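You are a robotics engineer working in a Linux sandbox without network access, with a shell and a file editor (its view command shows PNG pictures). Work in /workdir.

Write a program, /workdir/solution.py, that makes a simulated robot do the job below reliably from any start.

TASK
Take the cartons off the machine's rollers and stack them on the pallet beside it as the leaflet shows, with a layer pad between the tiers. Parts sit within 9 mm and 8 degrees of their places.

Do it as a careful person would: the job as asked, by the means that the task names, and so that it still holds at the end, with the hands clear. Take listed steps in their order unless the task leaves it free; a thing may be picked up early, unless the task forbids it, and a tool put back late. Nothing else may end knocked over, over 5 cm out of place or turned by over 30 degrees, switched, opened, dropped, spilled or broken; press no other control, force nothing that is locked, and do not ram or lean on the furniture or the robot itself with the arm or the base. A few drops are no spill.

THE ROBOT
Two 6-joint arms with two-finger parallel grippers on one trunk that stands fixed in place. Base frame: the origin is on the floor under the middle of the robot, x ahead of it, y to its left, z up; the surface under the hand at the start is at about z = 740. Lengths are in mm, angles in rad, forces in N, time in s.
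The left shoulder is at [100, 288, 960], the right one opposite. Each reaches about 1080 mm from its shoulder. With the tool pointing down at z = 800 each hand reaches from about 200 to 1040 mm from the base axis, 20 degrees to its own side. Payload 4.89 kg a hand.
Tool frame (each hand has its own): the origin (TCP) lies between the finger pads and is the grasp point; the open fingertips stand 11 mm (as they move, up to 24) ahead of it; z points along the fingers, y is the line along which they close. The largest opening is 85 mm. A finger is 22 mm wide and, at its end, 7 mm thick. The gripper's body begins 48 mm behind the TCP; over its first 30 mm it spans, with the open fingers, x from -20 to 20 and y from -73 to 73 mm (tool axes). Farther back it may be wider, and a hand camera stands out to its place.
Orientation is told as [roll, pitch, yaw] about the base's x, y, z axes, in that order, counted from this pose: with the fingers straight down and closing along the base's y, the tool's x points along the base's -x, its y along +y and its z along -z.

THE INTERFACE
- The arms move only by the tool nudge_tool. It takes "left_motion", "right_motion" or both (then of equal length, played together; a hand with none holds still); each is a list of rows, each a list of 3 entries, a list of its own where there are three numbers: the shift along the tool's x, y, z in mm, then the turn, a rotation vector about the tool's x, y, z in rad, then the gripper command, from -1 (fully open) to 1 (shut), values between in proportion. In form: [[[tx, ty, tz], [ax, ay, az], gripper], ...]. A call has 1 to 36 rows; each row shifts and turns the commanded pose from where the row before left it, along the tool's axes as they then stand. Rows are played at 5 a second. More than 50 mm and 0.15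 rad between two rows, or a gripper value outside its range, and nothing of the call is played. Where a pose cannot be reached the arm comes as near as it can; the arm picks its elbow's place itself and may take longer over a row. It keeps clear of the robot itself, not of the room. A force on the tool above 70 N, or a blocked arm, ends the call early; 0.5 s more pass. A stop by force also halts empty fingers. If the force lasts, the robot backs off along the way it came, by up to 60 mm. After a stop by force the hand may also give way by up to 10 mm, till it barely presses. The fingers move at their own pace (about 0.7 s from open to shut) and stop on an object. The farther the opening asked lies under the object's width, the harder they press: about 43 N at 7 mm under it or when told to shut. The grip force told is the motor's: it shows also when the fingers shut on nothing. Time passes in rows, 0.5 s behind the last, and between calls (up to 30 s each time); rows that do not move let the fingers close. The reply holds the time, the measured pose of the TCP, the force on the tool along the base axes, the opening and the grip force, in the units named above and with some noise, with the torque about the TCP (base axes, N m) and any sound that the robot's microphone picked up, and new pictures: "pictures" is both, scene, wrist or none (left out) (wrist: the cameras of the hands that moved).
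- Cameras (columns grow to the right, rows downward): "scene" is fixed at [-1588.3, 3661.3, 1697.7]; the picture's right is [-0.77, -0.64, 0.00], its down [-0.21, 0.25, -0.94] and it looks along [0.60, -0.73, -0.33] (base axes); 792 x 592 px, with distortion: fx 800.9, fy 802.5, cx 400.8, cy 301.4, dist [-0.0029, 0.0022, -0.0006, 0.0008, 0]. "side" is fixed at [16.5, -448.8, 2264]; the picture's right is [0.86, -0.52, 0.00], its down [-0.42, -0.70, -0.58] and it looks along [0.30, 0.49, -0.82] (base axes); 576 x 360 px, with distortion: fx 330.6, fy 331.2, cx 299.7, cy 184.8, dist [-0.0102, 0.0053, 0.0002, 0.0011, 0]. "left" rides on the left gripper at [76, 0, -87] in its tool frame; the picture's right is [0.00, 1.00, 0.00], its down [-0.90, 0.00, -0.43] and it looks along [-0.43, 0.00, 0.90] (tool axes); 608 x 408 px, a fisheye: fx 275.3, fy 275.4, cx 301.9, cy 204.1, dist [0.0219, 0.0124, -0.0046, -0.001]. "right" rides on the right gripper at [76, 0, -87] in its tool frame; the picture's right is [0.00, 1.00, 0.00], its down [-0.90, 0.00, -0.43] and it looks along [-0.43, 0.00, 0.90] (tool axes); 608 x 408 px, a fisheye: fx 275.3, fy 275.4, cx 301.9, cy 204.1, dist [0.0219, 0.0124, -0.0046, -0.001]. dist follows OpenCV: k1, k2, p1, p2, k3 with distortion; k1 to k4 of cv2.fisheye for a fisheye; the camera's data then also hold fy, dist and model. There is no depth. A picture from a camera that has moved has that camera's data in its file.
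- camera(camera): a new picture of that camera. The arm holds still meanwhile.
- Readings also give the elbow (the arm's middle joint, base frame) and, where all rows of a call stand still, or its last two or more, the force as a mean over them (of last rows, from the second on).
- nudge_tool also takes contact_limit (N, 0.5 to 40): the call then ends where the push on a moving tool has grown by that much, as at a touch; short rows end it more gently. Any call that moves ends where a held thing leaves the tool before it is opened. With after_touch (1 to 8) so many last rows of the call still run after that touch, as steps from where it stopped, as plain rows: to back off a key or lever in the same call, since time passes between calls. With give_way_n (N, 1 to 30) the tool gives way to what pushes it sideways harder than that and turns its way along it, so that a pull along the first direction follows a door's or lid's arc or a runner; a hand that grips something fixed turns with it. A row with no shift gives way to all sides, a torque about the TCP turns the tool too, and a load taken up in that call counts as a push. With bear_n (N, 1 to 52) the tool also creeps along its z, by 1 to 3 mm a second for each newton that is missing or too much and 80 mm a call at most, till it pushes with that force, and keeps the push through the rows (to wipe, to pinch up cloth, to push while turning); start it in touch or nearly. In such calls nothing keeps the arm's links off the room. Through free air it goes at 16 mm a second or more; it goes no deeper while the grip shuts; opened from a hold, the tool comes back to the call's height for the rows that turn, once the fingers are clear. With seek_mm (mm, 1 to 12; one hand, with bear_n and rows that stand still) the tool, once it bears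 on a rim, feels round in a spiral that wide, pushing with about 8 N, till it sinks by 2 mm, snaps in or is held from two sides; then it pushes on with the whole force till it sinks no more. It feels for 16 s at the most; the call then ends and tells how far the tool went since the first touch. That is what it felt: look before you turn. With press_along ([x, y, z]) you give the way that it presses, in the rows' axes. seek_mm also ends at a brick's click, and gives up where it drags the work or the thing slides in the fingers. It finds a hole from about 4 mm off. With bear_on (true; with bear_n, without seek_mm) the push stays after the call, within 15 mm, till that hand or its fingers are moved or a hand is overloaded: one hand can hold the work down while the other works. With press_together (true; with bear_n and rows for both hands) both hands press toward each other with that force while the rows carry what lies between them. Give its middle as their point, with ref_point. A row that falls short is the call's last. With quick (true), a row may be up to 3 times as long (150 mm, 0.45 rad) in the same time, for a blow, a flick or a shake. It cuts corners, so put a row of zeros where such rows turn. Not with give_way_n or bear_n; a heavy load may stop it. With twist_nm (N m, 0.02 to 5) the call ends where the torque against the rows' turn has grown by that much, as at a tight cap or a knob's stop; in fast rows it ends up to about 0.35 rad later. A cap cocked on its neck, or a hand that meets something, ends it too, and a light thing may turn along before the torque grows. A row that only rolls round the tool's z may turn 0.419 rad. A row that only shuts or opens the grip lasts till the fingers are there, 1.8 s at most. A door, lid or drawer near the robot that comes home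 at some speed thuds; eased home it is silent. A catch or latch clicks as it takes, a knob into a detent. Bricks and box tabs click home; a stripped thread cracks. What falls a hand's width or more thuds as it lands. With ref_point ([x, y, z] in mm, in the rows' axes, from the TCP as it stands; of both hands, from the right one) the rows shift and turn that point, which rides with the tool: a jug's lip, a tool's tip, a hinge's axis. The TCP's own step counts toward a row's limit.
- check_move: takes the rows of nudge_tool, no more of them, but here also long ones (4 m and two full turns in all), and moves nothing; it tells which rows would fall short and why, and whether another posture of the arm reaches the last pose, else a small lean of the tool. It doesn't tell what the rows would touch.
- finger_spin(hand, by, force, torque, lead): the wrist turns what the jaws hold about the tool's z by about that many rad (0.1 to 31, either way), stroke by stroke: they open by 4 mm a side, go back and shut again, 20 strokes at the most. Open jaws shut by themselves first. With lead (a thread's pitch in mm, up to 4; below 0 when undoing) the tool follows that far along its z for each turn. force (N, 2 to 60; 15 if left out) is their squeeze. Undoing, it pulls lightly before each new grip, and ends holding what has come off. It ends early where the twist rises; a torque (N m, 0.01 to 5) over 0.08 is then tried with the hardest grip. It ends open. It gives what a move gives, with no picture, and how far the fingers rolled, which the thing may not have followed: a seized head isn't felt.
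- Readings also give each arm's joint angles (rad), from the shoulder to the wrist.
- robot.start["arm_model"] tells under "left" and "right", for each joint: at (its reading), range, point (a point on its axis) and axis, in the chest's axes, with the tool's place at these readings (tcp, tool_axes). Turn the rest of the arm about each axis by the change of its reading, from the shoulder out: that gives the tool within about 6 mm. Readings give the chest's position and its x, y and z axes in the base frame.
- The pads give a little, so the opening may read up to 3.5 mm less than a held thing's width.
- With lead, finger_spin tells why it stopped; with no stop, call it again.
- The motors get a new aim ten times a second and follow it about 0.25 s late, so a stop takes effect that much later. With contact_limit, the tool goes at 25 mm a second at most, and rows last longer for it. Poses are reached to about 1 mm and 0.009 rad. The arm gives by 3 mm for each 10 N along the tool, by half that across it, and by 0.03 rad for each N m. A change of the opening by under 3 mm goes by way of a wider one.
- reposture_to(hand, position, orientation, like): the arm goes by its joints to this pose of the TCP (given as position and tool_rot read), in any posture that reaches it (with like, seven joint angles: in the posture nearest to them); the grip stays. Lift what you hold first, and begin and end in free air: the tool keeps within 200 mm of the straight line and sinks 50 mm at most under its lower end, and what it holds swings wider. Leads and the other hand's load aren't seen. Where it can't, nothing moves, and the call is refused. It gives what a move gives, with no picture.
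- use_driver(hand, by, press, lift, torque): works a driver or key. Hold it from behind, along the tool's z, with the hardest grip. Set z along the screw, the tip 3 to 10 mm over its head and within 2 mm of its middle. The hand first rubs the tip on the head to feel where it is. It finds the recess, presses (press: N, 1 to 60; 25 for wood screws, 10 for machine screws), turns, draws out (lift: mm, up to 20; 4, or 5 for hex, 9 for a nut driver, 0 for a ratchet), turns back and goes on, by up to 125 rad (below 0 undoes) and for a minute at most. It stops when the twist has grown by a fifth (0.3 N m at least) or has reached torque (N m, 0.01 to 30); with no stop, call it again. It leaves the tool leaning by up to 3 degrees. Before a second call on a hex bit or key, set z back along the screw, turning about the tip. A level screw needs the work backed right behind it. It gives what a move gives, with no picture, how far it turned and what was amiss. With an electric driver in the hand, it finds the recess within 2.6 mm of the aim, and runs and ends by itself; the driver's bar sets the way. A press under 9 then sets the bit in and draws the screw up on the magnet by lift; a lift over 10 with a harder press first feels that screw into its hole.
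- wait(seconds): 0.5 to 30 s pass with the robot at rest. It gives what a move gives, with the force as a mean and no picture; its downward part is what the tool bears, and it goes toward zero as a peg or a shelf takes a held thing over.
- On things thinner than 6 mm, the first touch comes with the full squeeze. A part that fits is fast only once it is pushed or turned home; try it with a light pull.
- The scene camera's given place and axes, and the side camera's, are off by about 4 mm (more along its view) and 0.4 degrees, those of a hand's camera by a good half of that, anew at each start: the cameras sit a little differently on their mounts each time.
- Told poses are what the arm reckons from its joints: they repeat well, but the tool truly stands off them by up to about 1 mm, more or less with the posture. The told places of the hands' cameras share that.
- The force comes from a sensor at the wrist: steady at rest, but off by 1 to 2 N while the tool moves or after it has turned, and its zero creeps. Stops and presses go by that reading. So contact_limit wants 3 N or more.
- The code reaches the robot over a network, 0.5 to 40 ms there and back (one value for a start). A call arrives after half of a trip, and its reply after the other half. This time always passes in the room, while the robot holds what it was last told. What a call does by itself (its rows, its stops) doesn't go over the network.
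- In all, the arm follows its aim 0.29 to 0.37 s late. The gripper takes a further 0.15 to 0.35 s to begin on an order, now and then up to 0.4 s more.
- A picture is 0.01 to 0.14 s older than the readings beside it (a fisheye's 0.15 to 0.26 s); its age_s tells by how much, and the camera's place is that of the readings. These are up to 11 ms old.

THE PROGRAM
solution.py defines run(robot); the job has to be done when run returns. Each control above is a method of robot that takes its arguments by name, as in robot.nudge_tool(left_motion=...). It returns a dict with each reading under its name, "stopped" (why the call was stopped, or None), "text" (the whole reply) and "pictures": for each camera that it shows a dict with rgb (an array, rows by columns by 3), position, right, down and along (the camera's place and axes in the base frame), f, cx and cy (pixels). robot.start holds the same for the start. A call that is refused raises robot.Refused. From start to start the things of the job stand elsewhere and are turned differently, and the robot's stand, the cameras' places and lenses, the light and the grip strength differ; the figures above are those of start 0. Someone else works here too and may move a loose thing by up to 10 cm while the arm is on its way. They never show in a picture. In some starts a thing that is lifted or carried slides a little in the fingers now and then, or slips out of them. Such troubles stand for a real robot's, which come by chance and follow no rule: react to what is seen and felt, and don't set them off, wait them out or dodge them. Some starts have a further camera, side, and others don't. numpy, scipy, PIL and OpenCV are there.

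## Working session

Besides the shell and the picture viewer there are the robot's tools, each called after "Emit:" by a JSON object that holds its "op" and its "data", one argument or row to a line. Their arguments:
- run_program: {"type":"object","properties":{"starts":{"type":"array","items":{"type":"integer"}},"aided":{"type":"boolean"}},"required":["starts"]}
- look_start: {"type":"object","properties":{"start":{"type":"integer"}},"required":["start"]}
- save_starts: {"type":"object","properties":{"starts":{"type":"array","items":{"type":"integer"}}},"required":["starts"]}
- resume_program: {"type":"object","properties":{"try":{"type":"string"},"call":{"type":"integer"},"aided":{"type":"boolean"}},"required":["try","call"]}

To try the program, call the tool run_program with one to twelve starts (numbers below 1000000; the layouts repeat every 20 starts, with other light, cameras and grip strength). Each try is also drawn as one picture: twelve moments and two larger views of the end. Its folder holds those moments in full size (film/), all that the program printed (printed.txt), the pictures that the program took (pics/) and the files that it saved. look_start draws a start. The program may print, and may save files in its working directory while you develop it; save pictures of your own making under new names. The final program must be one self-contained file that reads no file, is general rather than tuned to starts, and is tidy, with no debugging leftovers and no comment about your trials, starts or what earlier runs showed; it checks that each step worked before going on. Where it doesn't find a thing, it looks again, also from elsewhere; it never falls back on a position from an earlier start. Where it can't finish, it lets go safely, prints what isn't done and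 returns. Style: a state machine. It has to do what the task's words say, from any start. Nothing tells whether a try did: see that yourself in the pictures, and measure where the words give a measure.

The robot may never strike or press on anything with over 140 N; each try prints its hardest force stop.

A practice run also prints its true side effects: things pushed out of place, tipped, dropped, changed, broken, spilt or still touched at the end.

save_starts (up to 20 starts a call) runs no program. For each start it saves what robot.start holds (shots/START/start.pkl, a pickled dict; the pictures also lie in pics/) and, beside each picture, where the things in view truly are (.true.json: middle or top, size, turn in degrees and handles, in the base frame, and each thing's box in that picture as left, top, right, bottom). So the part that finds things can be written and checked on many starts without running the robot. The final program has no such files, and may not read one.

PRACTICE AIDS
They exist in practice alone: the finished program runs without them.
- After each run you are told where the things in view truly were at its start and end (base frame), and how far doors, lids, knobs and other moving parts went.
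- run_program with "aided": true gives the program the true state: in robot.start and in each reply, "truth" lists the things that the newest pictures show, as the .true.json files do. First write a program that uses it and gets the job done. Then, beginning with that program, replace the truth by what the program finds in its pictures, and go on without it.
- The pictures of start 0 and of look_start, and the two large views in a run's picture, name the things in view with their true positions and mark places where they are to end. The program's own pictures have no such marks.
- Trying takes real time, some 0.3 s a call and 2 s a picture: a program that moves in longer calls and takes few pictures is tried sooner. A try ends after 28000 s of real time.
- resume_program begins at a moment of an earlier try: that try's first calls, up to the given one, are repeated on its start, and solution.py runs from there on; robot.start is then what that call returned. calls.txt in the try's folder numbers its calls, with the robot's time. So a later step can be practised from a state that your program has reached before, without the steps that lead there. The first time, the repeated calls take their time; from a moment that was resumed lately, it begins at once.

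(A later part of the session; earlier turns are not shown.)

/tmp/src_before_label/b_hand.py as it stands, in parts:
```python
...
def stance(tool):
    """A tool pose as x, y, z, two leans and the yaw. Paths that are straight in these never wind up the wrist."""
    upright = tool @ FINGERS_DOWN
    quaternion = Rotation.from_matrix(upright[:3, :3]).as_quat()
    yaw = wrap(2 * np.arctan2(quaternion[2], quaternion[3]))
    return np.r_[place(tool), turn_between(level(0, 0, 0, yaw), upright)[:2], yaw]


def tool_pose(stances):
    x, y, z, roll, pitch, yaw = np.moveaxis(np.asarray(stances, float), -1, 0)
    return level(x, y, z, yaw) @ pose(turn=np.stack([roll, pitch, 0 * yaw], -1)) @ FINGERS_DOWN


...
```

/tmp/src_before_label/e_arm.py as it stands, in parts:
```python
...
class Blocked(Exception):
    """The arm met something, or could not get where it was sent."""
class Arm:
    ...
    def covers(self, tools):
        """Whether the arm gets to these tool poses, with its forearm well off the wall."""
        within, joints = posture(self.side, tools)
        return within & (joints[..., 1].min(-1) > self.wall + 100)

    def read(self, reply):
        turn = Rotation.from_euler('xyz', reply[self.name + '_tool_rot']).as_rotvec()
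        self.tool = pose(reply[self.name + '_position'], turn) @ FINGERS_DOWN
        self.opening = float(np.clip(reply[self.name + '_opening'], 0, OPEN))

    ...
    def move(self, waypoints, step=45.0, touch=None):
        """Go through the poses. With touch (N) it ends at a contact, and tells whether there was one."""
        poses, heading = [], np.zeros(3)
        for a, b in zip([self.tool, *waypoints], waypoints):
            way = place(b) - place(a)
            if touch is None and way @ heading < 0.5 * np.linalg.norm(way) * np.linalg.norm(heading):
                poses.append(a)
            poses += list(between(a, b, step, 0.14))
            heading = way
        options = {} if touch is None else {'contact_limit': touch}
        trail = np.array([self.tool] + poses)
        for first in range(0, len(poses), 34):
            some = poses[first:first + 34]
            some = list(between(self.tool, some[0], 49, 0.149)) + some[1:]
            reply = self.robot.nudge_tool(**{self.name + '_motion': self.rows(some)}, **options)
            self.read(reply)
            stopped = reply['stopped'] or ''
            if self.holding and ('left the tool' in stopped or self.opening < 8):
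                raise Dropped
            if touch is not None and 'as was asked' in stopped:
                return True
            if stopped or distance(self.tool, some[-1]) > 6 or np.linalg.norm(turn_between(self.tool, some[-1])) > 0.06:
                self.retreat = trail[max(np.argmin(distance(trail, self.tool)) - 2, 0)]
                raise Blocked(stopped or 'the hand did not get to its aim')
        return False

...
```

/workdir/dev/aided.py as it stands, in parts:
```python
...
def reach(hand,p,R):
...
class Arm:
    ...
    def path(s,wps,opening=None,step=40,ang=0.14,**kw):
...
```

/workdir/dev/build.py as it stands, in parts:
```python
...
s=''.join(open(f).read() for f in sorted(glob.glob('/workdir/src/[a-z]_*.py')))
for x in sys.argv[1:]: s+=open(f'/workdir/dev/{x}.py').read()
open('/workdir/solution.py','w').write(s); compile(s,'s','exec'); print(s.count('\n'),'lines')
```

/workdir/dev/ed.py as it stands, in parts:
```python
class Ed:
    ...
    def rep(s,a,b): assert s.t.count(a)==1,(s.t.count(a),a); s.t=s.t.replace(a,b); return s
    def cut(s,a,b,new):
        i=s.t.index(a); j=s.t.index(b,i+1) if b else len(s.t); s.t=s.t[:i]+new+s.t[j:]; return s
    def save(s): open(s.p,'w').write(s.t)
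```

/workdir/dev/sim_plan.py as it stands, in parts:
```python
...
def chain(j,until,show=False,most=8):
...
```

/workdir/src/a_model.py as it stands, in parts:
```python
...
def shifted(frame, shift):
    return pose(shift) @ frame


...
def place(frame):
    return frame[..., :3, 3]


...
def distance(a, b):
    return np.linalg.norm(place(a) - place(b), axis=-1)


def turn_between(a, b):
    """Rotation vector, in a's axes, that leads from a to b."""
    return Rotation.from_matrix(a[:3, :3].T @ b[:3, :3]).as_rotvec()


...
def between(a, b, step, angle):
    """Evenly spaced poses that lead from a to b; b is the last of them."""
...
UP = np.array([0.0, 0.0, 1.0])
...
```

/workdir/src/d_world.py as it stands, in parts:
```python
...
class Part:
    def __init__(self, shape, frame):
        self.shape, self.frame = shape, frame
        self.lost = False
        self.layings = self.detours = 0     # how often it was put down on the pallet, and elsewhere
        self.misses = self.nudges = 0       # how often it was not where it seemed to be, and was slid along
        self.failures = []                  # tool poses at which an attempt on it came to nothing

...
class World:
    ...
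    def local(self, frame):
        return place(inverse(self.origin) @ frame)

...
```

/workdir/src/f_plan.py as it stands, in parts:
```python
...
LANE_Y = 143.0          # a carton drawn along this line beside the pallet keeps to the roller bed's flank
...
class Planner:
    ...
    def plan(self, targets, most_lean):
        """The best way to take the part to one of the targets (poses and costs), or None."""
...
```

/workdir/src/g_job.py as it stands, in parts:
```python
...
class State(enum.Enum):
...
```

```bash
cd /workdir && grep -n "FORCED\|plan \|search \[\|>>\|SOUND\|STOPPED\|DRAG\|SHOVE" runs/022_start179/out.txt | awk '$2+0>330 && $2+0<1000' | cut -c1-250 | head -70
```

```text
166: 362.9   plan right pad [ -97.9 -230.5  741.5] yaw 89 tilt 0 hold [ 0.  0. 28.] open 50.0 lean 0.00 0.00 yaw -0.02 -0.00 -> pad [  0.   -0.  827.5] yaw 90 tilt 0
183: 395.2   plan left brown [-20.3 382.1 816. ] yaw 2 tilt 0 hold [ 0.  0. 10.] open 68.0 lean 0.00 0.00 yaw 0.03 -1.57 -> brown [-57. -27. 853.] yaw -90 tilt 0
200: 424.7   plan left brown [-20.6 466.3 816. ] yaw 1 tilt 0 hold [-0.  0. 10.] open 68.0 lean 0.00 0.00 yaw 0.02 -0.00 -> brown [ 27. -57. 853.] yaw -0 tilt 0
216: 459.0   plan left brown [ 97.6 466.2 816. ] yaw -179 tilt 0 hold [-0. -0. 10.] open 68.0 lean 0.00 0.00 yaw 0.02 -1.57 -> brown [ 57.  27. 853.] yaw 90 tilt 0
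223: 478.3 FORCED DROP 7 brown [ 20.3 130.5 835.7] yaw 180 tilt 0
224: 479.5 >> The brown carton slipped out of the fingers.
228: 497.5   search [72, 73, 74, 75] brown carton ('42.3', 'brown [ 19.9 132.5 774. ] yaw -180 tilt 13', 'cl 0.59/126', 'err [-0.6 -0.5  1. ] yaw -0.9 tilt 13/12')
236: 514.0   plan left brown [ 19.9 132.5 773.9] yaw -180 tilt 13 hold [  5.3 -85.9  26.5] open 18.0 lean 0.00 0.00 yaw -1.55 -1.55 -> brown [-173.   132.5  773.9] yaw -180 tilt 13 [-192.9    0.2    0. ]
240: 522.3 SHOVE call 343 cpu 96
243: 551.4   search [77, 78, 79, 80] brown carton ('41.2', 'brown [-17.7 133.5 764. ] yaw 2 tilt 0', 'cl 0.61/119', 'err [-0.2  0.5  0. ] yaw -0.3 tilt 0/0')
251: 567.5   plan left brown [-17.7 133.5 764. ] yaw 2 tilt 0 hold [  7.  -85.8  36.4] open 18.0 lean 0.00 0.00 yaw -1.54 -1.54 -> brown [-173.   133.5  764. ] yaw 2 tilt 0 [-155.3    0.1    0. ]
255: 575.3 SHOVE call 367 cpu 110
258: 603.0   search [82, 83, 84, 85] brown carton ('37.5', 'brown [-18.3 134.5 764. ] yaw 3 tilt 0', 'cl 0.57/121', 'err [-0.8 -0.5  0. ] yaw 0.1 tilt 0/0')
266: 619.0   plan left brown [-18.2 134.6 764. ] yaw 3 tilt 0 hold [ 0.  30.  48.4] open 18.0 lean 0.00 0.00 yaw -1.52 -1.52 -> brown [-175.   106.7  764. ] yaw 3 tilt 0 [-4.  10.1  0. ] [-151.8   10.2    0. ] [-156.8  -27.8    0. ]
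270: 626.8 DRAG call 391 cpu 124
273: 656.1   search [87, 88, 89, 90] brown carton ('37.6', 'brown [-18.3 135.  764. ] yaw -177 tilt 0', 'cl 0.58/121', 'err [-0.7  0.   0. ] yaw -0.1 tilt 0/0')
279: 671.8   plan left brown [-18.3 135.  764. ] yaw -177 tilt 0 hold [ 10.3 -85.6  36.4] open 18.0 lean 0.00 0.00 yaw -1.52 -1.52 -> brown [-173.  135.  764.] yaw -177 tilt 0 [-154.7    0.1    0. ]
283: 679.9 SHOVE call 415 cpu 137
284: 688.2 STOPPED stopped in row 1 (left hand): the held thing left the tool; the commanded pose is now the measured one
285: 688.2 >> The left arm stopped: stopped in row 1 (left hand): the held thing left the tool; the commanded pose is now the measured one
289: 711.1   search [92, 93, 94, 95] brown carton ('40.9', 'brown [-18.4 135.  764. ] yaw -177 tilt 0', 'cl 0.60/122', 'err [-0.8 -0.   0. ] yaw 0.0 tilt 0/0')
297: 727.8   plan left brown [-18.4 135.  764. ] yaw -177 tilt 0 hold [  0.  -30.   48.4] open 18.0 lean 0.00 0.00 yaw 1.62 1.62 -> brown [-175.   106.6  764. ] yaw -177 tilt 0 [-4.   9.6  0. ] [-151.7    9.7    0. ] [-156.7  -28.3    0. ]
300: 735.5 DRAG call 441 cpu 152
303: 761.0   search [97, 98, 99, 100] brown carton ('39.3', 'brown [-18.3 135.2 764. ] yaw -177 tilt 0', 'cl 0.60/120', 'err [-0.7  0.2  0. ] yaw -0.2 tilt 0/0')
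309: 777.6   plan left brown [-18.3 135.3 764. ] yaw -177 tilt 0 hold [ 10.6 -85.6  36.4] open 18.0 lean 0.00 0.00 yaw -1.52 -1.52 -> brown [-173.   135.3  764. ] yaw -177 tilt 0 [-154.7    0.1    0. ]
313: 785.7 SHOVE call 465 cpu 166
314: 794.2 STOPPED stopped in row 1 (left hand): the held thing left the tool; the commanded pose is now the measured one
315: 794.2 >> The left arm stopped: stopped in row 1 (left hand): the held thing left the tool; the commanded pose is now the measured one
319: 816.0   search [102, 103, 104, 105] brown carton ('42.5', 'brown [-18.9 134.3 765.2] yaw 3 tilt 0', 'cl 0.62/119', 'err [-1.4 -0.7  1.2] yaw 0.2 tilt 0/0')
327: 832.3   plan left brown [-18.9 134.3 765.2] yaw 3 tilt 0 hold [16.9 30.  47.6] open 18.0 lean 0.25 0.25 yaw -1.52 -1.52 -> brown [-175.   106.7  765.2] yaw 3 tilt 0 [-4.  10.4  0. ] [-151.2   10.5    0. ] [-156.2  -27.5    0. ]
331: 840.2 DRAG call 491 cpu 180
334: 869.6   search [107, 108, 109, 110] brown carton ('41.0', 'brown [-18.6 135.  764. ] yaw -177 tilt 0', 'cl 0.61/121', 'err [-1. -0.  0.] yaw 0.2 tilt 0/0')
340: 886.1   plan left brown [-18.6 135.  764. ] yaw -177 tilt 0 hold [ 10.7 -85.5  36.4] open 18.0 lean 0.00 0.00 yaw -1.52 -1.52 -> brown [-173.  135.  764.] yaw -177 tilt 0 [-154.4    0.1    0. ]
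344: 894.0 SHOVE call 515 cpu 194
345: 903.4 STOPPED stopped in row 3 (left hand): the held thing left the tool; the commanded pose is now the measured one
346: 903.4 >> The left arm stopped: stopped in row 3 (left hand): the held thing left the tool; the commanded pose is now the measured one
348: 904.1 >> The left arm stopped: the hand did not get to its aim
350: 906.2 >> The left arm stopped: the hand did not get to its aim
354: 927.2   search [112, 113, 114, 115] brown carton ('38.6', 'brown [-15.9 134.5 764. ] yaw -177 tilt 0', 'cl 0.59/120', 'err [-0.3 -0.5  0. ] yaw 0.3 tilt 0/0')
362: 945.0   plan left brown [-15.8 134.5 764. ] yaw -177 tilt 0 hold [-16.9 -30.   47.6] open 18.0 lean 0.25 0.25 yaw 1.63 1.63 -> brown [-175.1  106.8  764. ] yaw -177 tilt 0 [-4.  10.2  0. ] [-154.2   10.3    0. ] [-159.2  -27.6    0. ]
365: 953.0 DRAG call 546 cpu 210
368: 978.8   search [117, 118, 119, 120] brown carton ('50.2', 'brown [-164.7  121.1  764. ] yaw 18 tilt 0', 'cl 0.58/139', 'err [-0.2  0.2  0. ] yaw -0.0 tilt 0/0')
374: 978.8   plan left brown [-164.7  121.1  764. ] yaw 18 tilt 0 hold [-14.  -0.  21.] open 58.0 lean 0.00 0.00 yaw 0.31 -1.57 -> brown [ 57.  27. 853.] yaw -90 tilt 0
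```

```bash
cd /workdir && for s in 161 174; do grep -n -B8 -A4 "did not get" runs/022_start$s/out.txt | grep -v "follow" | cut -c1-220; echo; done; grep -n "early" runs/022_start17[45]/out.txt | cut -c1-150
```

```text
362- 774.0   hold 112 1.8 [ 1.3 -0.5 29.1] pitch 52.3 err [-1.1 -0.6  0.8] yaw 78.2 tilt 90/90
363- 774.0   target white [-140. -215.  795.] yaw -180 tilt 90 lean 0.66
364- 774.0 SET_DOWN call 509 cpu 124
365- 776.9   dz 0.7
366- 776.9 RELEASE call 510 cpu 124
367- 779.6 INSPECT call 512 cpu 124
368- 780.7 CHOOSE call 514 cpu 124
369- 780.7 SEARCH call 514 cpu 124
370: 782.0 >> The left arm stopped: the hand did not get to its aim
371- 782.0 RECOVER call 515 cpu 124
372- 784.8 CHOOSE call 518 cpu 124
373- 784.8 SEARCH call 518 cpu 124
374: 785.7 >> The left arm stopped: the hand did not get to its aim
375- 785.7 RECOVER call 519 cpu 124
376- 786.6 CHECK left hand would fall short: row 1 (row 1: joint 3 at its end (1 is at the shoulder); short by 44.0 mm and 0.0 rad; no clear posture reaches the last pose from here; it does with the tool turned by [-0
377- 788.2 CHOOSE call 523 cpu 124
378- 788.2 SEARCH call 523 cpu 124

149- 336.7 SET_DOWN call 228 cpu 73
150- 340.0   dz 4.7
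151- 340.0 RELEASE call 229 cpu 73
152- 342.8 INSPECT call 231 cpu 73
155- 343.8 CHOOSE call 233 cpu 73
156- 343.8 SEARCH call 233 cpu 73
157: 345.3 >> The left arm stopped: the hand did not get to its aim
158- 345.3 RECOVER call 234 cpu 73
159- 346.6 CHECK left hand would fall short: row 1 (row 1: joint 3 at its end (1 is at the shoulder); short by 9.0 mm and 0.0 rad; no clear posture reaches the last pose from here; it does with the tool turned by [-0.
160- 348.1 CHOOSE call 238 cpu 73
161- 348.1 SEARCH call 238 cpu 73

runs/022_start174/out.txt:122: 305.3 >> The brown carton touched 6 mm early.
runs/022_start174/out.txt:129: 313.7 >> The brown carton touched 6 mm early.
runs/022_start174/out.txt:136: 322.2 >> The brown carton touched 6 mm early.
runs/022_start174/out.txt:143: 331.2 >> The brown carton touched 5 mm early.
runs/022_start175/out.txt:68: 253.0 >> The brown carton touched 4 mm early.
runs/022_start175/out.txt:75: 261.1 >> The brown carton touched 4 mm early.
runs/022_start175/out.txt:82: 269.2 >> The brown carton touched 4 mm early.
runs/022_start175/out.txt:89: 277.7 >> The brown carton touched 4 mm early.
```

```bash
cd /workdir && cat > /tmp/e3.py <<'EOF'
import sys; sys.path.insert(0,'/workdir/dev')
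from ed import Ed
Ed('src/d_world.py').rep('''        self.misses = self.nudges = 0       # how often it was not where it seemed to be, and was slid along
''','''        self.misses = 0                     # how often it was not where it seemed to be
        self.shoved = None                  # if it had to be slid along: whether that was last tried from behind
''').save()
Ed('src/e_arm.py').rep('''    def read(self, reply):
''','''    def drawn_in(self, tool):
        """The tool pose, shifted level toward the arm's own side by as much as it takes to get within reach."""
        tools = shifted(tool, np.outer(np.linspace(0, 1, 41), (520, 300 * self.side, tool[2, 3]) - place(tool)))
        return tools[np.argmax(self.covers(tools))]

    def read(self, reply):
''').cut('''            stopped = reply['stopped'] or \'\'''','''        return False

    def wipe''','''            stopped, reached = reply['stopped'] or '', np.argmin(distance(trail, self.tool))
            if self.holding and ('left the tool' in stopped or self.opening < 8):
                raise Dropped
            if 'left the tool' in stopped:      # the fingers have only come off a thing that they pushed
                return self.move(list(trail[max(reached, 1):]), step, touch)
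            if touch is not None and 'as was asked' in stopped:
                return True
            if stopped or distance(self.tool, some[-1]) > 6 or np.linalg.norm(turn_between(self.tool, some[-1])) > 0.06:
                self.retreat = trail[max(reached - 2, 0)]
                raise Blocked(stopped or 'the hand did not get to its aim')
''').cut('''    tool = shifted(tool, target - offset)
    home =''','''

# ---------------------------------------------------------------- planning''' if False else None,'''    return shifted(arm.drawn_in(shifted(tool, target - offset + 40 * UP)), -40 * UP)


''').save()
Ed('src/f_plan.py').rep('''            wedged = upright[face] < 0.995
            ways = itertools.chain(lane[::-1] if (part.nudges + wedged) % 2 else lane, ways)
''','''            shove_first = upright[face] < 0.995 if part.shoved is None else not part.shoved
            ways = itertools.chain(lane[::-1] if shove_first else lane, ways)
''').rep('((x - 34, LANE_Y), (-200','((x - 22, LANE_Y), (-200').rep('''towed by its front end, or pushed from behind."""
''','''towed by its front end, or pushed from behind.

        The tow begins backward and to the side, to free that end of the pallet's guide.
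        """
''').save()
Ed('src/g_job.py').rep('''            rise = shifted(arm.tool, max(1040 - arm.tool[2, 3], 0) * UP)
            arm.move([rise, *tool_pose(np.linspace(stance(rise), stance(arm.home), 5)[1:])])
''','''            high = shifted(arm.tool, max(1040 - arm.tool[2, 3], 0) * UP)
            rise = [arm.drawn_in(tool) for tool in between(arm.tool, high, 40, 1)]
            arm.move(rise + list(tool_pose(np.linspace(stance(rise[-1]), stance(arm.home), 5)[1:])))
''').rep('''        part.misses = 0
        return State.CARRY''','''        part.misses, part.shoved = 0, None
        return State.CARRY''').rep('''        if touched and early > 3.5 and plan.setbacks < 8:''','''        if touched and early > (3.5 if self.world.on_pallet(plan.target) else 9) and plan.setbacks < 8:''').rep('''        part.lost, part.nudges = True, part.nudges + 1
        part.failures''','''        part.lost, part.shoved = True, False
        part.failures''').rep('''        part.lost, part.nudges = True, part.nudges + 1
''','''        part.lost = part.shoved = True
''').rep('plan.shifts], 9)','plan.shifts], 12)').rep('''        start, end = world.local(self.arm.tool @ plan.hold), world.local(plan.target)
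''','''        start, end = world.local(self.arm.tool @ plan.hold), world.local(plan.target)
''').rep('if np.abs(end[:2]).max() > 100 or plan','if not world.on_pallet(plan.target) or plan').rep('''        if self.world.over_pallet(part):
            part.layings''','''        if self.world.on_pallet(part.frame):
            part.layings''').save()
Ed('src/d_world.py').rep('''    def over_pallet(self, part):
''','''    def on_pallet(self, frame):
        return np.abs(self.local(frame)[:2]).max() < 100

    def over_pallet(self, part):
        """Whether any of the part reaches in over the pallet."""
''').save()
EOF
python3 /tmp/e3.py && tail -22 src/e_arm.py && head -5 src/f_plan.py && python3 dev/build.py wrap drops
```

```text
    The way rises no sooner and sinks no later than it must, and ends above the last goal.
    """
    nodes = [stance(start)]
    for goal in goals:
        way = goal - nodes[-1]
        count = int(np.ceil(max(np.linalg.norm(way[:2]) / 32, np.linalg.norm(way[3:]) / 0.13, 1)))
        nodes += list(np.linspace(nodes[-1], goal, count + 1)[1:])
    nodes = np.array(nodes)
    swept = np.linspace(nodes[:-1], nodes[1:], 5)
    least = (swept[..., 2] + relief.rise(tool_pose(swept), points)).max(0) + margin
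    least = np.maximum(np.r_[nodes[0, 2], least], np.r_[least, nodes[-1, 2]])
    nodes[:, 2] = np.minimum(np.maximum.accumulate(least), np.maximum.accumulate(least[::-1])[::-1])
    return list(tool_pose(nodes))


def viewpoint(arm, target, range_, yaw, lean=0.0):
    """A tool pose within reach from which the hand's camera has the target in the clear part of its picture."""
    tool = tool_pose([0, 0, 0, 0, -lean, yaw])
    offset = tool[:3, :3] @ (np.array([76, 0, -87]) + range_ * np.array([-0.16, 0, 0.99]))
    return shifted(arm.drawn_in(shifted(tool, target - offset + 40 * UP)), -40 * UP)


# ---------------------------------------------------------------- planning a grasp

HOVER = 80.0
PRESS_OPENING = 18.0
LANE_Y = 143.0          # a carton drawn along this line beside the pallet keeps to the roller bed's flank
2016 lines
```

Emit:
{"op": "run_program", "data": {
  "starts": [239,237,224,226,221,223,229,232,236,238],
  "aided": true
}}

```text
start 239: the program ran to its end; ended at 1481 s after 861 calls; force stops 0; side effects: none; picture: runs/023_start239/film.png
truly, at the start (base frame, mm): small brown carton middle [397.0, 182.0, 816.0], turned 0.0 degrees; small brown carton middle [633.0, 182.0, 816.0], turned 1.0 degrees; small brown carton middle [515.0, 434.0, 816.0], turned 1.0 degrees; small brown carton middle [397.0, 350.0, 816.0], turned 1.0 degrees; layer pad middle [436.0, -263.0, 751.0], turned 179.0 degrees; small brown carton middle [633.0, 434.0, 816.0], turned 1.0 degrees; small brown carton middle [515.0, 350.0, 816.0], turned 1.0 degrees; small brown carton middle [397.0, 266.0, 816.0], turned 1.0 degrees; small brown carton middle [515.0, 266.0, 816.0], turned 0.0 degrees; layer pad middle [664.0, -320.0, 751.0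], turned 85.0 degrees; small white carton middle [397.0, 434.0, 812.0], turned 1.0 degrees; small white carton middle [515.0, 182.0, 812.0], turned 1.0 degrees; small white carton middle [633.0, 350.0, 812.0], turned 0.0 degrees; small white carton middle [633.0, 266.0, 812.0], turned -1.0 degrees; small pallet middle [535.0, -32.0, 759.0], turned -90.0 degrees
truly, at the end (base frame, mm): small brown carton middle [591.0, -59.0, 802.0], turned -90.0 degrees; small brown carton middle [508.0, -89.0, 802.0], turned 0.0 degrees; small brown carton middle [562.0, -89.0, 853.0], turned 0.0 degrees; small brown carton middle [562.0, 25.0, 802.0], turned 0.0 degrees; layer pad middle [535.0, -32.0, 837.0], turned -180.0 degrees; small brown carton middle [592.0, -5.0, 853.0], turned -90.0 degrees; small brown carton middle [478.0, -59.0, 853.0], turned -90.0 degrees; small brown carton middle [507.0, 25.0, 853.0], turned 0.0 degrees; small brown carton middle [478.0, -5.0, 802.0], turned -90.0 degrees; layer pad middle [535.0, -32.0, 888.0], turned 90.0 degrees; small white carton middle [562.0, 25.0, 900.0], turned -180.0 degrees; small white carton middle [508.0, -90.0, 900.0], turned 180.0 degrees; small white carton middle [477.0, -5.0, 900.0], turned -90.0 degrees; small white carton middle [592.0, -62.0, 900.0], turned 90.0 degrees
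 144.4 The brown carton has slid in the fingers.
 183.6 The brown carton slipped out of the fingers.
 377.5 The brown carton has slid in the fingers.
 417.6 The pad has slid in the fingers.
 585.6 The brown carton slipped out of the fingers.
 673.2 The brown carton has slid in the fingers.
 754.5 The white carton has slid in the fingers.
 791.9 The white carton slipped out of the fingers.
 962.9 The white carton has slid in the fingers.
1039.3 The left arm stopped: the hand did not get to its aim
1193.2 The white carton slipped out of the fingers.
1364.6 The white carton has slid in the fingers.
1422.5 The white carton has slid in the fingers.
1450.0 The white carton has slid in the fingers.
1475.7 The stack is built.

start 237: the program ran to its end; ended at 1238 s after 678 calls; force stops 0; side effects: none; picture: runs/023_start237/film.png
truly, at the start (base frame, mm): small brown carton middle [497.0, 182.0, 816.0], turned 0.0 degrees; small brown carton middle [733.0, 182.0, 816.0], turned 1.0 degrees; small brown carton middle [615.0, 434.0, 816.0], turned 1.0 degrees; small brown carton middle [497.0, 350.0, 816.0], turned 1.0 degrees; layer pad middle [517.0, -396.0, 751.0], turned -175.0 degrees; small brown carton middle [733.0, 434.0, 816.0], turned 1.0 degrees; small brown carton middle [615.0, 350.0, 816.0], turned 1.0 degrees; small brown carton middle [497.0, 266.0, 816.0], turned 1.0 degrees; small brown carton middle [615.0, 266.0, 816.0], turned 0.0 degrees; layer pad middle [777.0, -286.0, 751.0], turned -177.0 degrees; small white carton middle [497.0, 434.0, 812.0], turned 1.0 degrees; small white carton middle [615.0, 182.0, 812.0], turned 1.0 degrees; small white carton middle [733.0, 350.0, 812.0], turned 0.0 degrees; small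 white carton middle [733.0, 266.0, 812.0], turned -1.0 degrees; small pallet middle [635.0, -32.0, 759.0], turned -90.0 degrees
truly, at the end (base frame, mm): small brown carton middle [691.0, -61.0, 802.0], turned -90.0 degrees; small brown carton middle [608.0, -89.0, 802.0], turned 0.0 degrees; small brown carton middle [662.0, -89.0, 853.0], turned 0.0 degrees; small brown carton middle [578.0, -60.0, 853.0], turned -90.0 degrees; layer pad middle [634.0, -34.0, 888.0], turned 180.0 degrees; small brown carton middle [692.0, -7.0, 853.0], turned -90.0 degrees; small brown carton middle [610.0, 25.0, 853.0], turned -180.0 degrees; small brown carton middle [579.0, -6.0, 802.0], turned -90.0 degrees; small brown carton middle [663.0, 25.0, 802.0], turned 0.0 degrees; layer pad middle [634.0, -33.0, 837.0], turned 179.0 degrees; small white carton middle [663.0, 25.0, 900.0], turned 0.0 degrees; small white carton middle [689.0, -60.0, 900.0], turned 90.0 degrees; small white carton middle [578.0, -6.0, 900.0], turned 90.0 degrees; small white carton middle [608.0, -89.0, 900.0], turned 0.0 degrees
 150.0 The brown carton slipped out of the fingers.
 443.9 The brown carton slipped out of the fingers.
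 861.5 The white carton slipped out of the fingers.
1062.2 The white carton slipped out of the fingers.
1123.0 The left arm stopped: the hand did not get to its aim
1233.1 The stack is built.

start 224: the program ran to its end; ended at 872 s after 539 calls; force stops 0; side effects: none; picture: runs/023_start224/film.png
truly, at the start (base frame, mm): small brown carton middle [597.0, 82.0, 816.0], turned 0.0 degrees; small brown carton middle [833.0, 82.0, 816.0], turned 1.0 degrees; small brown carton middle [715.0, 334.0, 816.0], turned 1.0 degrees; small brown carton middle [597.0, 250.0, 816.0], turned 1.0 degrees; layer pad middle [650.0, -427.0, 751.0], turned -92.0 degrees; small brown carton middle [833.0, 334.0, 816.0], turned 1.0 degrees; small brown carton middle [715.0, 250.0, 816.0], turned 1.0 degrees; small brown carton middle [597.0, 166.0, 816.0], turned 1.0 degrees; small brown carton middle [715.0, 166.0, 816.0], turned 0.0 degrees; layer pad middle [869.0, -377.0, 751.0], turned 90.0 degrees; small white carton middle [597.0, 334.0, 812.0], turned 1.0 degrees; small white carton middle [715.0, 82.0, 812.0], turned 1.0 degrees; small white carton middle [833.0, 250.0, 812.0], turned 0.0 degrees; small white carton middle [833.0, 166.0, 812.0], turned -1.0 degrees; small pallet middle [735.0, -132.0, 759.0], turned -90.0 degrees
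truly, at the end (base frame, mm): small brown carton middle [792.0, -159.0, 802.0], turned -90.0 degrees; small brown carton middle [709.0, -189.0, 802.0], turned 0.0 degrees; small brown carton middle [792.0, -104.0, 853.0], turned -90.0 degrees; small brown carton middle [678.0, -159.0, 853.0], turned -90.0 degrees; layer pad middle [734.0, -135.0, 888.0], turned -91.0 degrees; small brown carton middle [708.0, -75.0, 853.0], turned 0.0 degrees; small brown carton middle [763.0, -189.0, 853.0], turned 0.0 degrees; small brown carton middle [678.0, -105.0, 802.0], turned -90.0 degrees; small brown carton middle [762.0, -74.0, 802.0], turned 0.0 degrees; layer pad middle [735.0, -132.0, 837.0], turned 90.0 degrees; small white carton middle [678.0, -105.0, 900.0], turned -90.0 degrees; small white carton middle [762.0, -75.0, 900.0], turned -180.0 degrees; small white carton middle [709.0, -189.0, 900.0], turned 0.0 degrees; small white carton middle [792.0, -157.0, 900.0], turned -90.0 degrees
 177.7 The brown carton slipped out of the fingers.
 311.1 The pad slipped out of the fingers.
 468.6 The left arm stopped: the hand did not get to its aim
 587.9 The white carton slipped out of the fingers.
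 846.7 The left arm stopped: the hand did not get to its aim
 867.5 The stack is built.

start 226: the program ran to its end; ended at 931 s after 566 calls; force stops 0; side effects: none; picture: runs/023_start226/film.png
truly, at the start (base frame, mm): small brown carton middle [447.0, 132.0, 816.0], turned 0.0 degrees; small brown carton middle [683.0, 132.0, 816.0], turned 1.0 degrees; small brown carton middle [565.0, 384.0, 816.0], turned 1.0 degrees; small brown carton middle [447.0, 300.0, 816.0], turned 1.0 degrees; layer pad middle [460.0, -401.0, 751.0], turned -90.0 degrees; small brown carton middle [683.0, 384.0, 816.0], turned 1.0 degrees; small brown carton middle [565.0, 300.0, 816.0], turned 1.0 degrees; small brown carton middle [447.0, 216.0, 816.0], turned 1.0 degrees; small brown carton middle [565.0, 216.0, 816.0], turned 0.0 degrees; layer pad middle [668.0, -387.0, 751.0], turned -79.0 degrees; small white carton middle [447.0, 384.0, 812.0], turned 1.0 degrees; small white carton middle [565.0, 132.0, 812.0], turned 1.0 degrees; small white carton middle [683.0, 300.0, 812.0], turned 0.0 degrees; small white carton middle [683.0, 216.0, 812.0], turned -1.0 degrees; small pallet middle [585.0, -82.0, 759.0], turned -90.0 degrees
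truly, at the end (base frame, mm): small brown carton middle [642.0, -111.0, 802.0], turned -90.0 degrees; small brown carton middle [558.0, -139.0, 802.0], turned 0.0 degrees; small brown carton middle [642.0, -56.0, 853.0], turned 90.0 degrees; small brown carton middle [528.0, -110.0, 853.0], turned 90.0 degrees; layer pad middle [583.0, -83.0, 837.0], turned -90.0 degrees; small brown carton middle [559.0, -26.0, 853.0], turned 0.0 degrees; small brown carton middle [612.0, -142.0, 853.0], turned -1.0 degrees; small brown carton middle [527.0, -56.0, 802.0], turned -90.0 degrees; small brown carton middle [613.0, -25.0, 802.0], turned 0.0 degrees; layer pad middle [584.0, -85.0, 888.0], turned -90.0 degrees; small white carton middle [612.0, -26.0, 900.0], turned 0.0 degrees; small white carton middle [642.0, -110.0, 900.0], turned -90.0 degrees; small white carton middle [527.0, -55.0, 900.0], turned -90.0 degrees; small white carton middle [557.0, -140.0, 900.0], turned 0.0 degrees
 247.4 The brown carton slipped out of the fingers.
 381.5 The brown carton slipped out of the fingers.
 478.4 The brown carton slipped out of the fingers.
 559.3 The brown carton slipped out of the fingers.
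 721.4 The pad slipped out of the fingers.
 926.4 The stack is built.

start 221: the program ran to its end; ended at 856 s after 528 calls; force stops 0; side effects: none; picture: runs/023_start221/film.png
truly, at the start (base frame, mm): small brown carton middle [447.0, 182.0, 816.0], turned 0.0 degrees; small brown carton middle [683.0, 182.0, 816.0], turned 1.0 degrees; small brown carton middle [565.0, 434.0, 816.0], turned 1.0 degrees; small brown carton middle [447.0, 350.0, 816.0], turned 1.0 degrees; layer pad middle [481.0, -286.0, 751.0], turned 82.0 degrees; small brown carton middle [683.0, 434.0, 816.0], turned 1.0 degrees; small brown carton middle [565.0, 350.0, 816.0], turned 1.0 degrees; small brown carton middle [447.0, 266.0, 816.0], turned 1.0 degrees; small brown carton middle [565.0, 266.0, 816.0], turned 0.0 degrees; layer pad middle [680.0, -305.0, 751.0], turned -90.0 degrees; small white carton middle [447.0, 434.0, 812.0], turned 1.0 degrees; small white carton middle [565.0, 182.0, 812.0], turned 1.0 degrees; small white carton middle [683.0, 350.0, 812.0], turned 0.0 degrees; small white carton middle [683.0, 266.0, 812.0], turned -1.0 degrees; small pallet middle [585.0, -32.0, 759.0], turned -90.0 degrees
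truly, at the end (base frame, mm): small brown carton middle [642.0, -60.0, 802.0], turned -90.0 degrees; small brown carton middle [558.0, -90.0, 802.0], turned 0.0 degrees; small brown carton middle [642.0, -6.0, 853.0], turned -90.0 degrees; small brown carton middle [529.0, -60.0, 853.0], turned -90.0 degrees; layer pad middle [585.0, -32.0, 837.0], turned 90.0 degrees; small brown carton middle [560.0, 24.0, 853.0], turned 1.0 degrees; small brown carton middle [613.0, -88.0, 853.0], turned 0.0 degrees; small brown carton middle [528.0, -6.0, 802.0], turned 90.0 degrees; small brown carton middle [614.0, 25.0, 802.0], turned 0.0 degrees; layer pad middle [584.0, -34.0, 888.0], turned -90.0 degrees; small white carton middle [613.0, 25.0, 900.0], turned 0.0 degrees; small white carton middle [642.0, -60.0, 900.0], turned -90.0 degrees; small white carton middle [528.0, -5.0, 900.0], turned -90.0 degrees; small white carton middle [558.0, -90.0, 900.0], turned 0.0 degrees
 176.3 The brown carton slipped out of the fingers.
 382.2 The brown carton slipped out of the fingers.
 540.8 The pad slipped out of the fingers.
 628.1 The white carton slipped out of the fingers.
 717.0 The white carton slipped out of the fingers.
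 850.9 The stack is built.

start 223: the program ran to its end; ended at 996 s after 607 calls; force stops 0; side effects: none; picture: runs/023_start223/film.png
truly, at the start (base frame, mm): small brown carton middle [447.0, 82.0, 816.0], turned 0.0 degrees; small brown carton middle [683.0, 82.0, 816.0], turned 1.0 degrees; small brown carton middle [565.0, 334.0, 816.0], turned 1.0 degrees; small brown carton middle [447.0, 250.0, 816.0], turned 1.0 degrees; layer pad middle [467.0, -441.0, 751.0], turned 64.0 degrees; small brown carton middle [683.0, 334.0, 816.0], turned 1.0 degrees; small brown carton middle [565.0, 250.0, 816.0], turned 1.0 degrees; small brown carton middle [447.0, 166.0, 816.0], turned 1.0 degrees; small brown carton middle [565.0, 166.0, 816.0], turned 0.0 degrees; layer pad middle [690.0, -389.0, 751.0], turned -91.0 degrees; small white carton middle [447.0, 334.0, 812.0], turned 1.0 degrees; small white carton middle [565.0, 82.0, 812.0], turned 1.0 degrees; small white carton middle [683.0, 250.0, 812.0], turned 0.0 degrees; small white carton middle [683.0, 166.0, 812.0], turned -1.0 degrees; small pallet middle [585.0, -132.0, 759.0], turned -90.0 degrees
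truly, at the end (base frame, mm): small brown carton middle [642.0, -160.0, 802.0], turned -90.0 degrees; small brown carton middle [559.0, -189.0, 802.0], turned -1.0 degrees; small brown carton middle [642.0, -106.0, 853.0], turned 90.0 degrees; small brown carton middle [529.0, -159.0, 853.0], turned -90.0 degrees; layer pad middle [585.0, -131.0, 837.0], turned 89.0 degrees; small brown carton middle [557.0, -75.0, 853.0], turned 0.0 degrees; small brown carton middle [612.0, -189.0, 853.0], turned 0.0 degrees; small brown carton middle [529.0, -105.0, 802.0], turned -90.0 degrees; small brown carton middle [613.0, -74.0, 802.0], turned 0.0 degrees; layer pad middle [585.0, -131.0, 888.0], turned -90.0 degrees; small white carton middle [613.0, -75.0, 900.0], turned 0.0 degrees; small white carton middle [642.0, -160.0, 900.0], turned -90.0 degrees; small white carton middle [528.0, -105.0, 900.0], turned -90.0 degrees; small white carton middle [557.0, -188.0, 900.0], turned 0.0 degrees
 242.0 The left arm stopped: the hand did not get to its aim
 257.8 The fingers did not close on the pad.
 308.2 The pad slipped out of the fingers.
 394.5 The brown carton slipped out of the fingers.
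 562.8 The brown carton slipped out of the fingers.
 621.9 The brown carton has slid in the fingers.
 727.9 The pad slipped out of the fingers.
 852.7 The white carton slipped out of the fingers.
 990.9 The stack is built.

start 229: the program ran to its end; ended at 1089 s after 633 calls; force stops 0; side effects: none; picture: runs/023_start229/film.png
truly, at the start (base frame, mm): small brown carton middle [547.0, 82.0, 816.0], turned 0.0 degrees; small brown carton middle [783.0, 82.0, 816.0], turned 1.0 degrees; small brown carton middle [665.0, 334.0, 816.0], turned 1.0 degrees; small brown carton middle [545.0, 264.0, 816.0], turned 2.0 degrees; layer pad middle [569.0, -408.0, 751.0], turned -91.0 degrees; small brown carton middle [783.0, 334.0, 816.0], turned 1.0 degrees; small brown carton middle [665.0, 250.0, 816.0], turned 1.0 degrees; small brown carton middle [546.0, 162.0, 816.0], turned -1.0 degrees; small brown carton middle [665.0, 166.0, 816.0], turned 0.0 degrees; layer pad middle [783.0, -384.0, 751.0], turned 83.0 degrees; small white carton middle [547.0, 334.0, 812.0], turned 1.0 degrees; small white carton middle [665.0, 82.0, 812.0], turned 1.0 degrees; small white carton middle [783.0, 250.0, 812.0], turned 0.0 degrees; small white carton middle [783.0, 166.0, 812.0], turned -1.0 degrees; small pallet middle [685.0, -132.0, 759.0], turned -90.0 degrees
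truly, at the end (base frame, mm): small brown carton middle [742.0, -159.0, 802.0], turned -90.0 degrees; small brown carton middle [628.0, -106.0, 802.0], turned 89.0 degrees; small brown carton middle [742.0, -106.0, 853.0], turned -90.0 degrees; small brown carton middle [629.0, -160.0, 853.0], turned -90.0 degrees; layer pad middle [686.0, -134.0, 837.0], turned -90.0 degrees; small brown carton middle [657.0, -77.0, 853.0], turned 1.0 degrees; small brown carton middle [715.0, -189.0, 853.0], turned -1.0 degrees; small brown carton middle [658.0, -189.0, 802.0], turned 0.0 degrees; small brown carton middle [711.0, -76.0, 802.0], turned 0.0 degrees; layer pad middle [687.0, -136.0, 888.0], turned 88.0 degrees; small white carton middle [711.0, -75.0, 900.0], turned -180.0 degrees; small white carton middle [743.0, -160.0, 900.0], turned 90.0 degrees; small white carton middle [628.0, -104.0, 900.0], turned -90.0 degrees; small white carton middle [660.0, -191.0, 900.0], turned 0.0 degrees
 145.6 The brown carton slipped out of the fingers.
 270.2 The brown carton slipped out of the fingers.
 436.9 The brown carton slipped out of the fingers.
 609.6 The white carton slipped out of the fingers.
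 798.3 The white carton slipped out of the fingers.
 931.2 The left arm stopped: stopped in row 4 (left hand): the arm was blocked (forearm on something outside); the commanded pose is now the measured one
 941.4 The left arm stopped: stopped in row 4 (left hand): the arm was blocked (forearm on something outside); the commanded pose is now the measured one
1084.2 The stack is built.

start 232: the program ran to its end; ended at 921 s after 548 calls; force stops 0; side effects: none; picture: runs/023_start232/film.png
truly, at the start (base frame, mm): small brown carton middle [447.0, 232.0, 816.0], turned 0.0 degrees; small brown carton middle [683.0, 232.0, 816.0], turned 1.0 degrees; small brown carton middle [565.0, 484.0, 816.0], turned 1.0 degrees; small brown carton middle [447.0, 400.0, 816.0], turned 1.0 degrees; layer pad middle [470.0, -325.0, 751.0], turned 6.0 degrees; small brown carton middle [683.0, 484.0, 816.0], turned 1.0 degrees; small brown carton middle [565.0, 400.0, 816.0], turned 1.0 degrees; small brown carton middle [447.0, 316.0, 816.0], turned 1.0 degrees; small brown carton middle [565.0, 316.0, 816.0], turned 0.0 degrees; layer pad middle [674.0, -265.0, 751.0], turned -86.0 degrees; small white carton middle [447.0, 484.0, 812.0], turned 1.0 degrees; small white carton middle [565.0, 232.0, 812.0], turned 1.0 degrees; small white carton middle [683.0, 400.0, 812.0], turned 0.0 degrees; small white carton middle [683.0, 316.0, 812.0], turned -1.0 degrees; small pallet middle [585.0, 18.0, 759.0], turned -90.0 degrees
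truly, at the end (base frame, mm): small brown carton middle [642.0, -10.0, 802.0], turned 89.0 degrees; small brown carton middle [558.0, -39.0, 802.0], turned 0.0 degrees; small brown carton middle [641.0, 44.0, 853.0], turned -90.0 degrees; small brown carton middle [527.0, -13.0, 853.0], turned -90.0 degrees; layer pad middle [585.0, 17.0, 888.0], turned 0.0 degrees; small brown carton middle [558.0, 75.0, 853.0], turned -180.0 degrees; small brown carton middle [612.0, -40.0, 853.0], turned 0.0 degrees; small brown carton middle [528.0, 44.0, 802.0], turned -90.0 degrees; small brown carton middle [613.0, 75.0, 802.0], turned 0.0 degrees; layer pad middle [585.0, 17.0, 837.0], turned -90.0 degrees; small white carton middle [612.0, 74.0, 900.0], turned 0.0 degrees; small white carton middle [641.0, -9.0, 900.0], turned -90.0 degrees; small white carton middle [527.0, 45.0, 900.0], turned -90.0 degrees; small white carton middle [558.0, -40.0, 900.0], turned 0.0 degrees
 107.7 The brown carton slipped out of the fingers.
 171.8 The brown carton has slid in the fingers.
 202.3 The brown carton slipped out of the fingers.
 364.8 The brown carton has slid in the fingers.
 446.2 The brown carton slipped out of the fingers.
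 573.8 The brown carton slipped out of the fingers.
 662.9 The brown carton slipped out of the fingers.
 916.0 The stack is built.

start 236: the program ran to its end; ended at 1102 s after 629 calls; force stops 0; side effects: none; picture: runs/023_start236/film.png
truly, at the start (base frame, mm): small brown carton middle [547.0, 132.0, 816.0], turned 0.0 degrees; small brown carton middle [783.0, 132.0, 816.0], turned 1.0 degrees; small brown carton middle [665.0, 384.0, 816.0], turned 1.0 degrees; small brown carton middle [547.0, 300.0, 816.0], turned 1.0 degrees; layer pad middle [568.0, -387.0, 751.0], turned -98.0 degrees; small brown carton middle [783.0, 384.0, 816.0], turned 1.0 degrees; small brown carton middle [665.0, 300.0, 816.0], turned 1.0 degrees; small brown carton middle [547.0, 216.0, 816.0], turned 1.0 degrees; small brown carton middle [665.0, 216.0, 816.0], turned 0.0 degrees; layer pad middle [768.0, -463.0, 751.0], turned -91.0 degrees; small white carton middle [547.0, 384.0, 812.0], turned 1.0 degrees; small white carton middle [665.0, 132.0, 812.0], turned 1.0 degrees; small white carton middle [783.0, 300.0, 812.0], turned 0.0 degrees; small white carton middle [783.0, 216.0, 812.0], turned -1.0 degrees; small pallet middle [685.0, -82.0, 759.0], turned -90.0 degrees
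truly, at the end (base frame, mm): small brown carton middle [741.0, -110.0, 802.0], turned -89.0 degrees; small brown carton middle [659.0, -139.0, 802.0], turned 0.0 degrees; small brown carton middle [742.0, -56.0, 853.0], turned 90.0 degrees; small brown carton middle [628.0, -109.0, 853.0], turned -90.0 degrees; layer pad middle [687.0, -82.0, 837.0], turned -91.0 degrees; small brown carton middle [660.0, -25.0, 853.0], turned 0.0 degrees; small brown carton middle [713.0, -139.0, 853.0], turned 0.0 degrees; small brown carton middle [628.0, -55.0, 802.0], turned 90.0 degrees; small brown carton middle [714.0, -25.0, 802.0], turned 0.0 degrees; layer pad middle [687.0, -82.0, 888.0], turned -90.0 degrees; small white carton middle [712.0, -26.0, 900.0], turned 0.0 degrees; small white carton middle [742.0, -110.0, 900.0], turned -90.0 degrees; small white carton middle [629.0, -55.0, 900.0], turned -90.0 degrees; small white carton middle [659.0, -139.0, 900.0], turned 0.0 degrees
 116.1 The brown carton slipped out of the fingers.
 210.7 The brown carton has slid in the fingers.
 214.5 The brown carton has slid in the fingers.
 218.1 The brown carton has slid in the fingers.
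 285.4 The brown carton slipped out of the fingers.
 385.0 The brown carton slipped out of the fingers.
 657.0 The brown carton slipped out of the fingers.
 933.0 The white carton slipped out of the fingers.
1096.9 The stack is built.

start 238: the program ran to its end; ended at 885 s after 541 calls; force stops 0; side effects: none; picture: runs/023_start238/film.png
truly, at the start (base frame, mm): small brown carton middle [447.0, 132.0, 816.0], turned 0.0 degrees; small brown carton middle [683.0, 132.0, 816.0], turned 1.0 degrees; small brown carton middle [565.0, 384.0, 816.0], turned 1.0 degrees; small brown carton middle [447.0, 300.0, 816.0], turned 1.0 degrees; layer pad middle [482.0, -313.0, 751.0], turned -96.0 degrees; small brown carton middle [683.0, 384.0, 816.0], turned 1.0 degrees; small brown carton middle [565.0, 300.0, 816.0], turned 1.0 degrees; small brown carton middle [447.0, 216.0, 816.0], turned 1.0 degrees; small brown carton middle [565.0, 216.0, 816.0], turned 0.0 degrees; layer pad middle [709.0, -366.0, 751.0], turned -99.0 degrees; small white carton middle [447.0, 384.0, 812.0], turned 1.0 degrees; small white carton middle [565.0, 132.0, 812.0], turned 1.0 degrees; small white carton middle [683.0, 300.0, 812.0], turned 0.0 degrees; small white carton middle [683.0, 216.0, 812.0], turned -1.0 degrees; small pallet middle [585.0, -82.0, 759.0], turned -90.0 degrees
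truly, at the end (base frame, mm): small brown carton middle [642.0, -110.0, 802.0], turned 90.0 degrees; small brown carton middle [559.0, -139.0, 802.0], turned 0.0 degrees; small brown carton middle [641.0, -56.0, 853.0], turned -90.0 degrees; small brown carton middle [527.0, -113.0, 853.0], turned -91.0 degrees; layer pad middle [586.0, -83.0, 837.0], turned -90.0 degrees; small brown carton middle [559.0, -25.0, 853.0], turned 0.0 degrees; small brown carton middle [613.0, -139.0, 853.0], turned 0.0 degrees; small brown carton middle [529.0, -55.0, 802.0], turned -90.0 degrees; small brown carton middle [613.0, -26.0, 802.0], turned 0.0 degrees; layer pad middle [586.0, -82.0, 888.0], turned -90.0 degrees; small white carton middle [612.0, -25.0, 900.0], turned 0.0 degrees; small white carton middle [642.0, -110.0, 900.0], turned -91.0 degrees; small white carton middle [527.0, -54.0, 900.0], turned -89.0 degrees; small white carton middle [558.0, -139.0, 900.0], turned 0.0 degrees
 110.2 The brown carton slipped out of the fingers.
 339.6 The brown carton slipped out of the fingers.
 432.0 The brown carton slipped out of the fingers.
 523.7 The brown carton has slid in the fingers.
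 532.9 The brown carton has slid in the fingers.
 643.3 The white carton slipped out of the fingers.
 766.1 The white carton has slid in the fingers.
 805.8 The white carton slipped out of the fingers.
 880.6 The stack is built.
```

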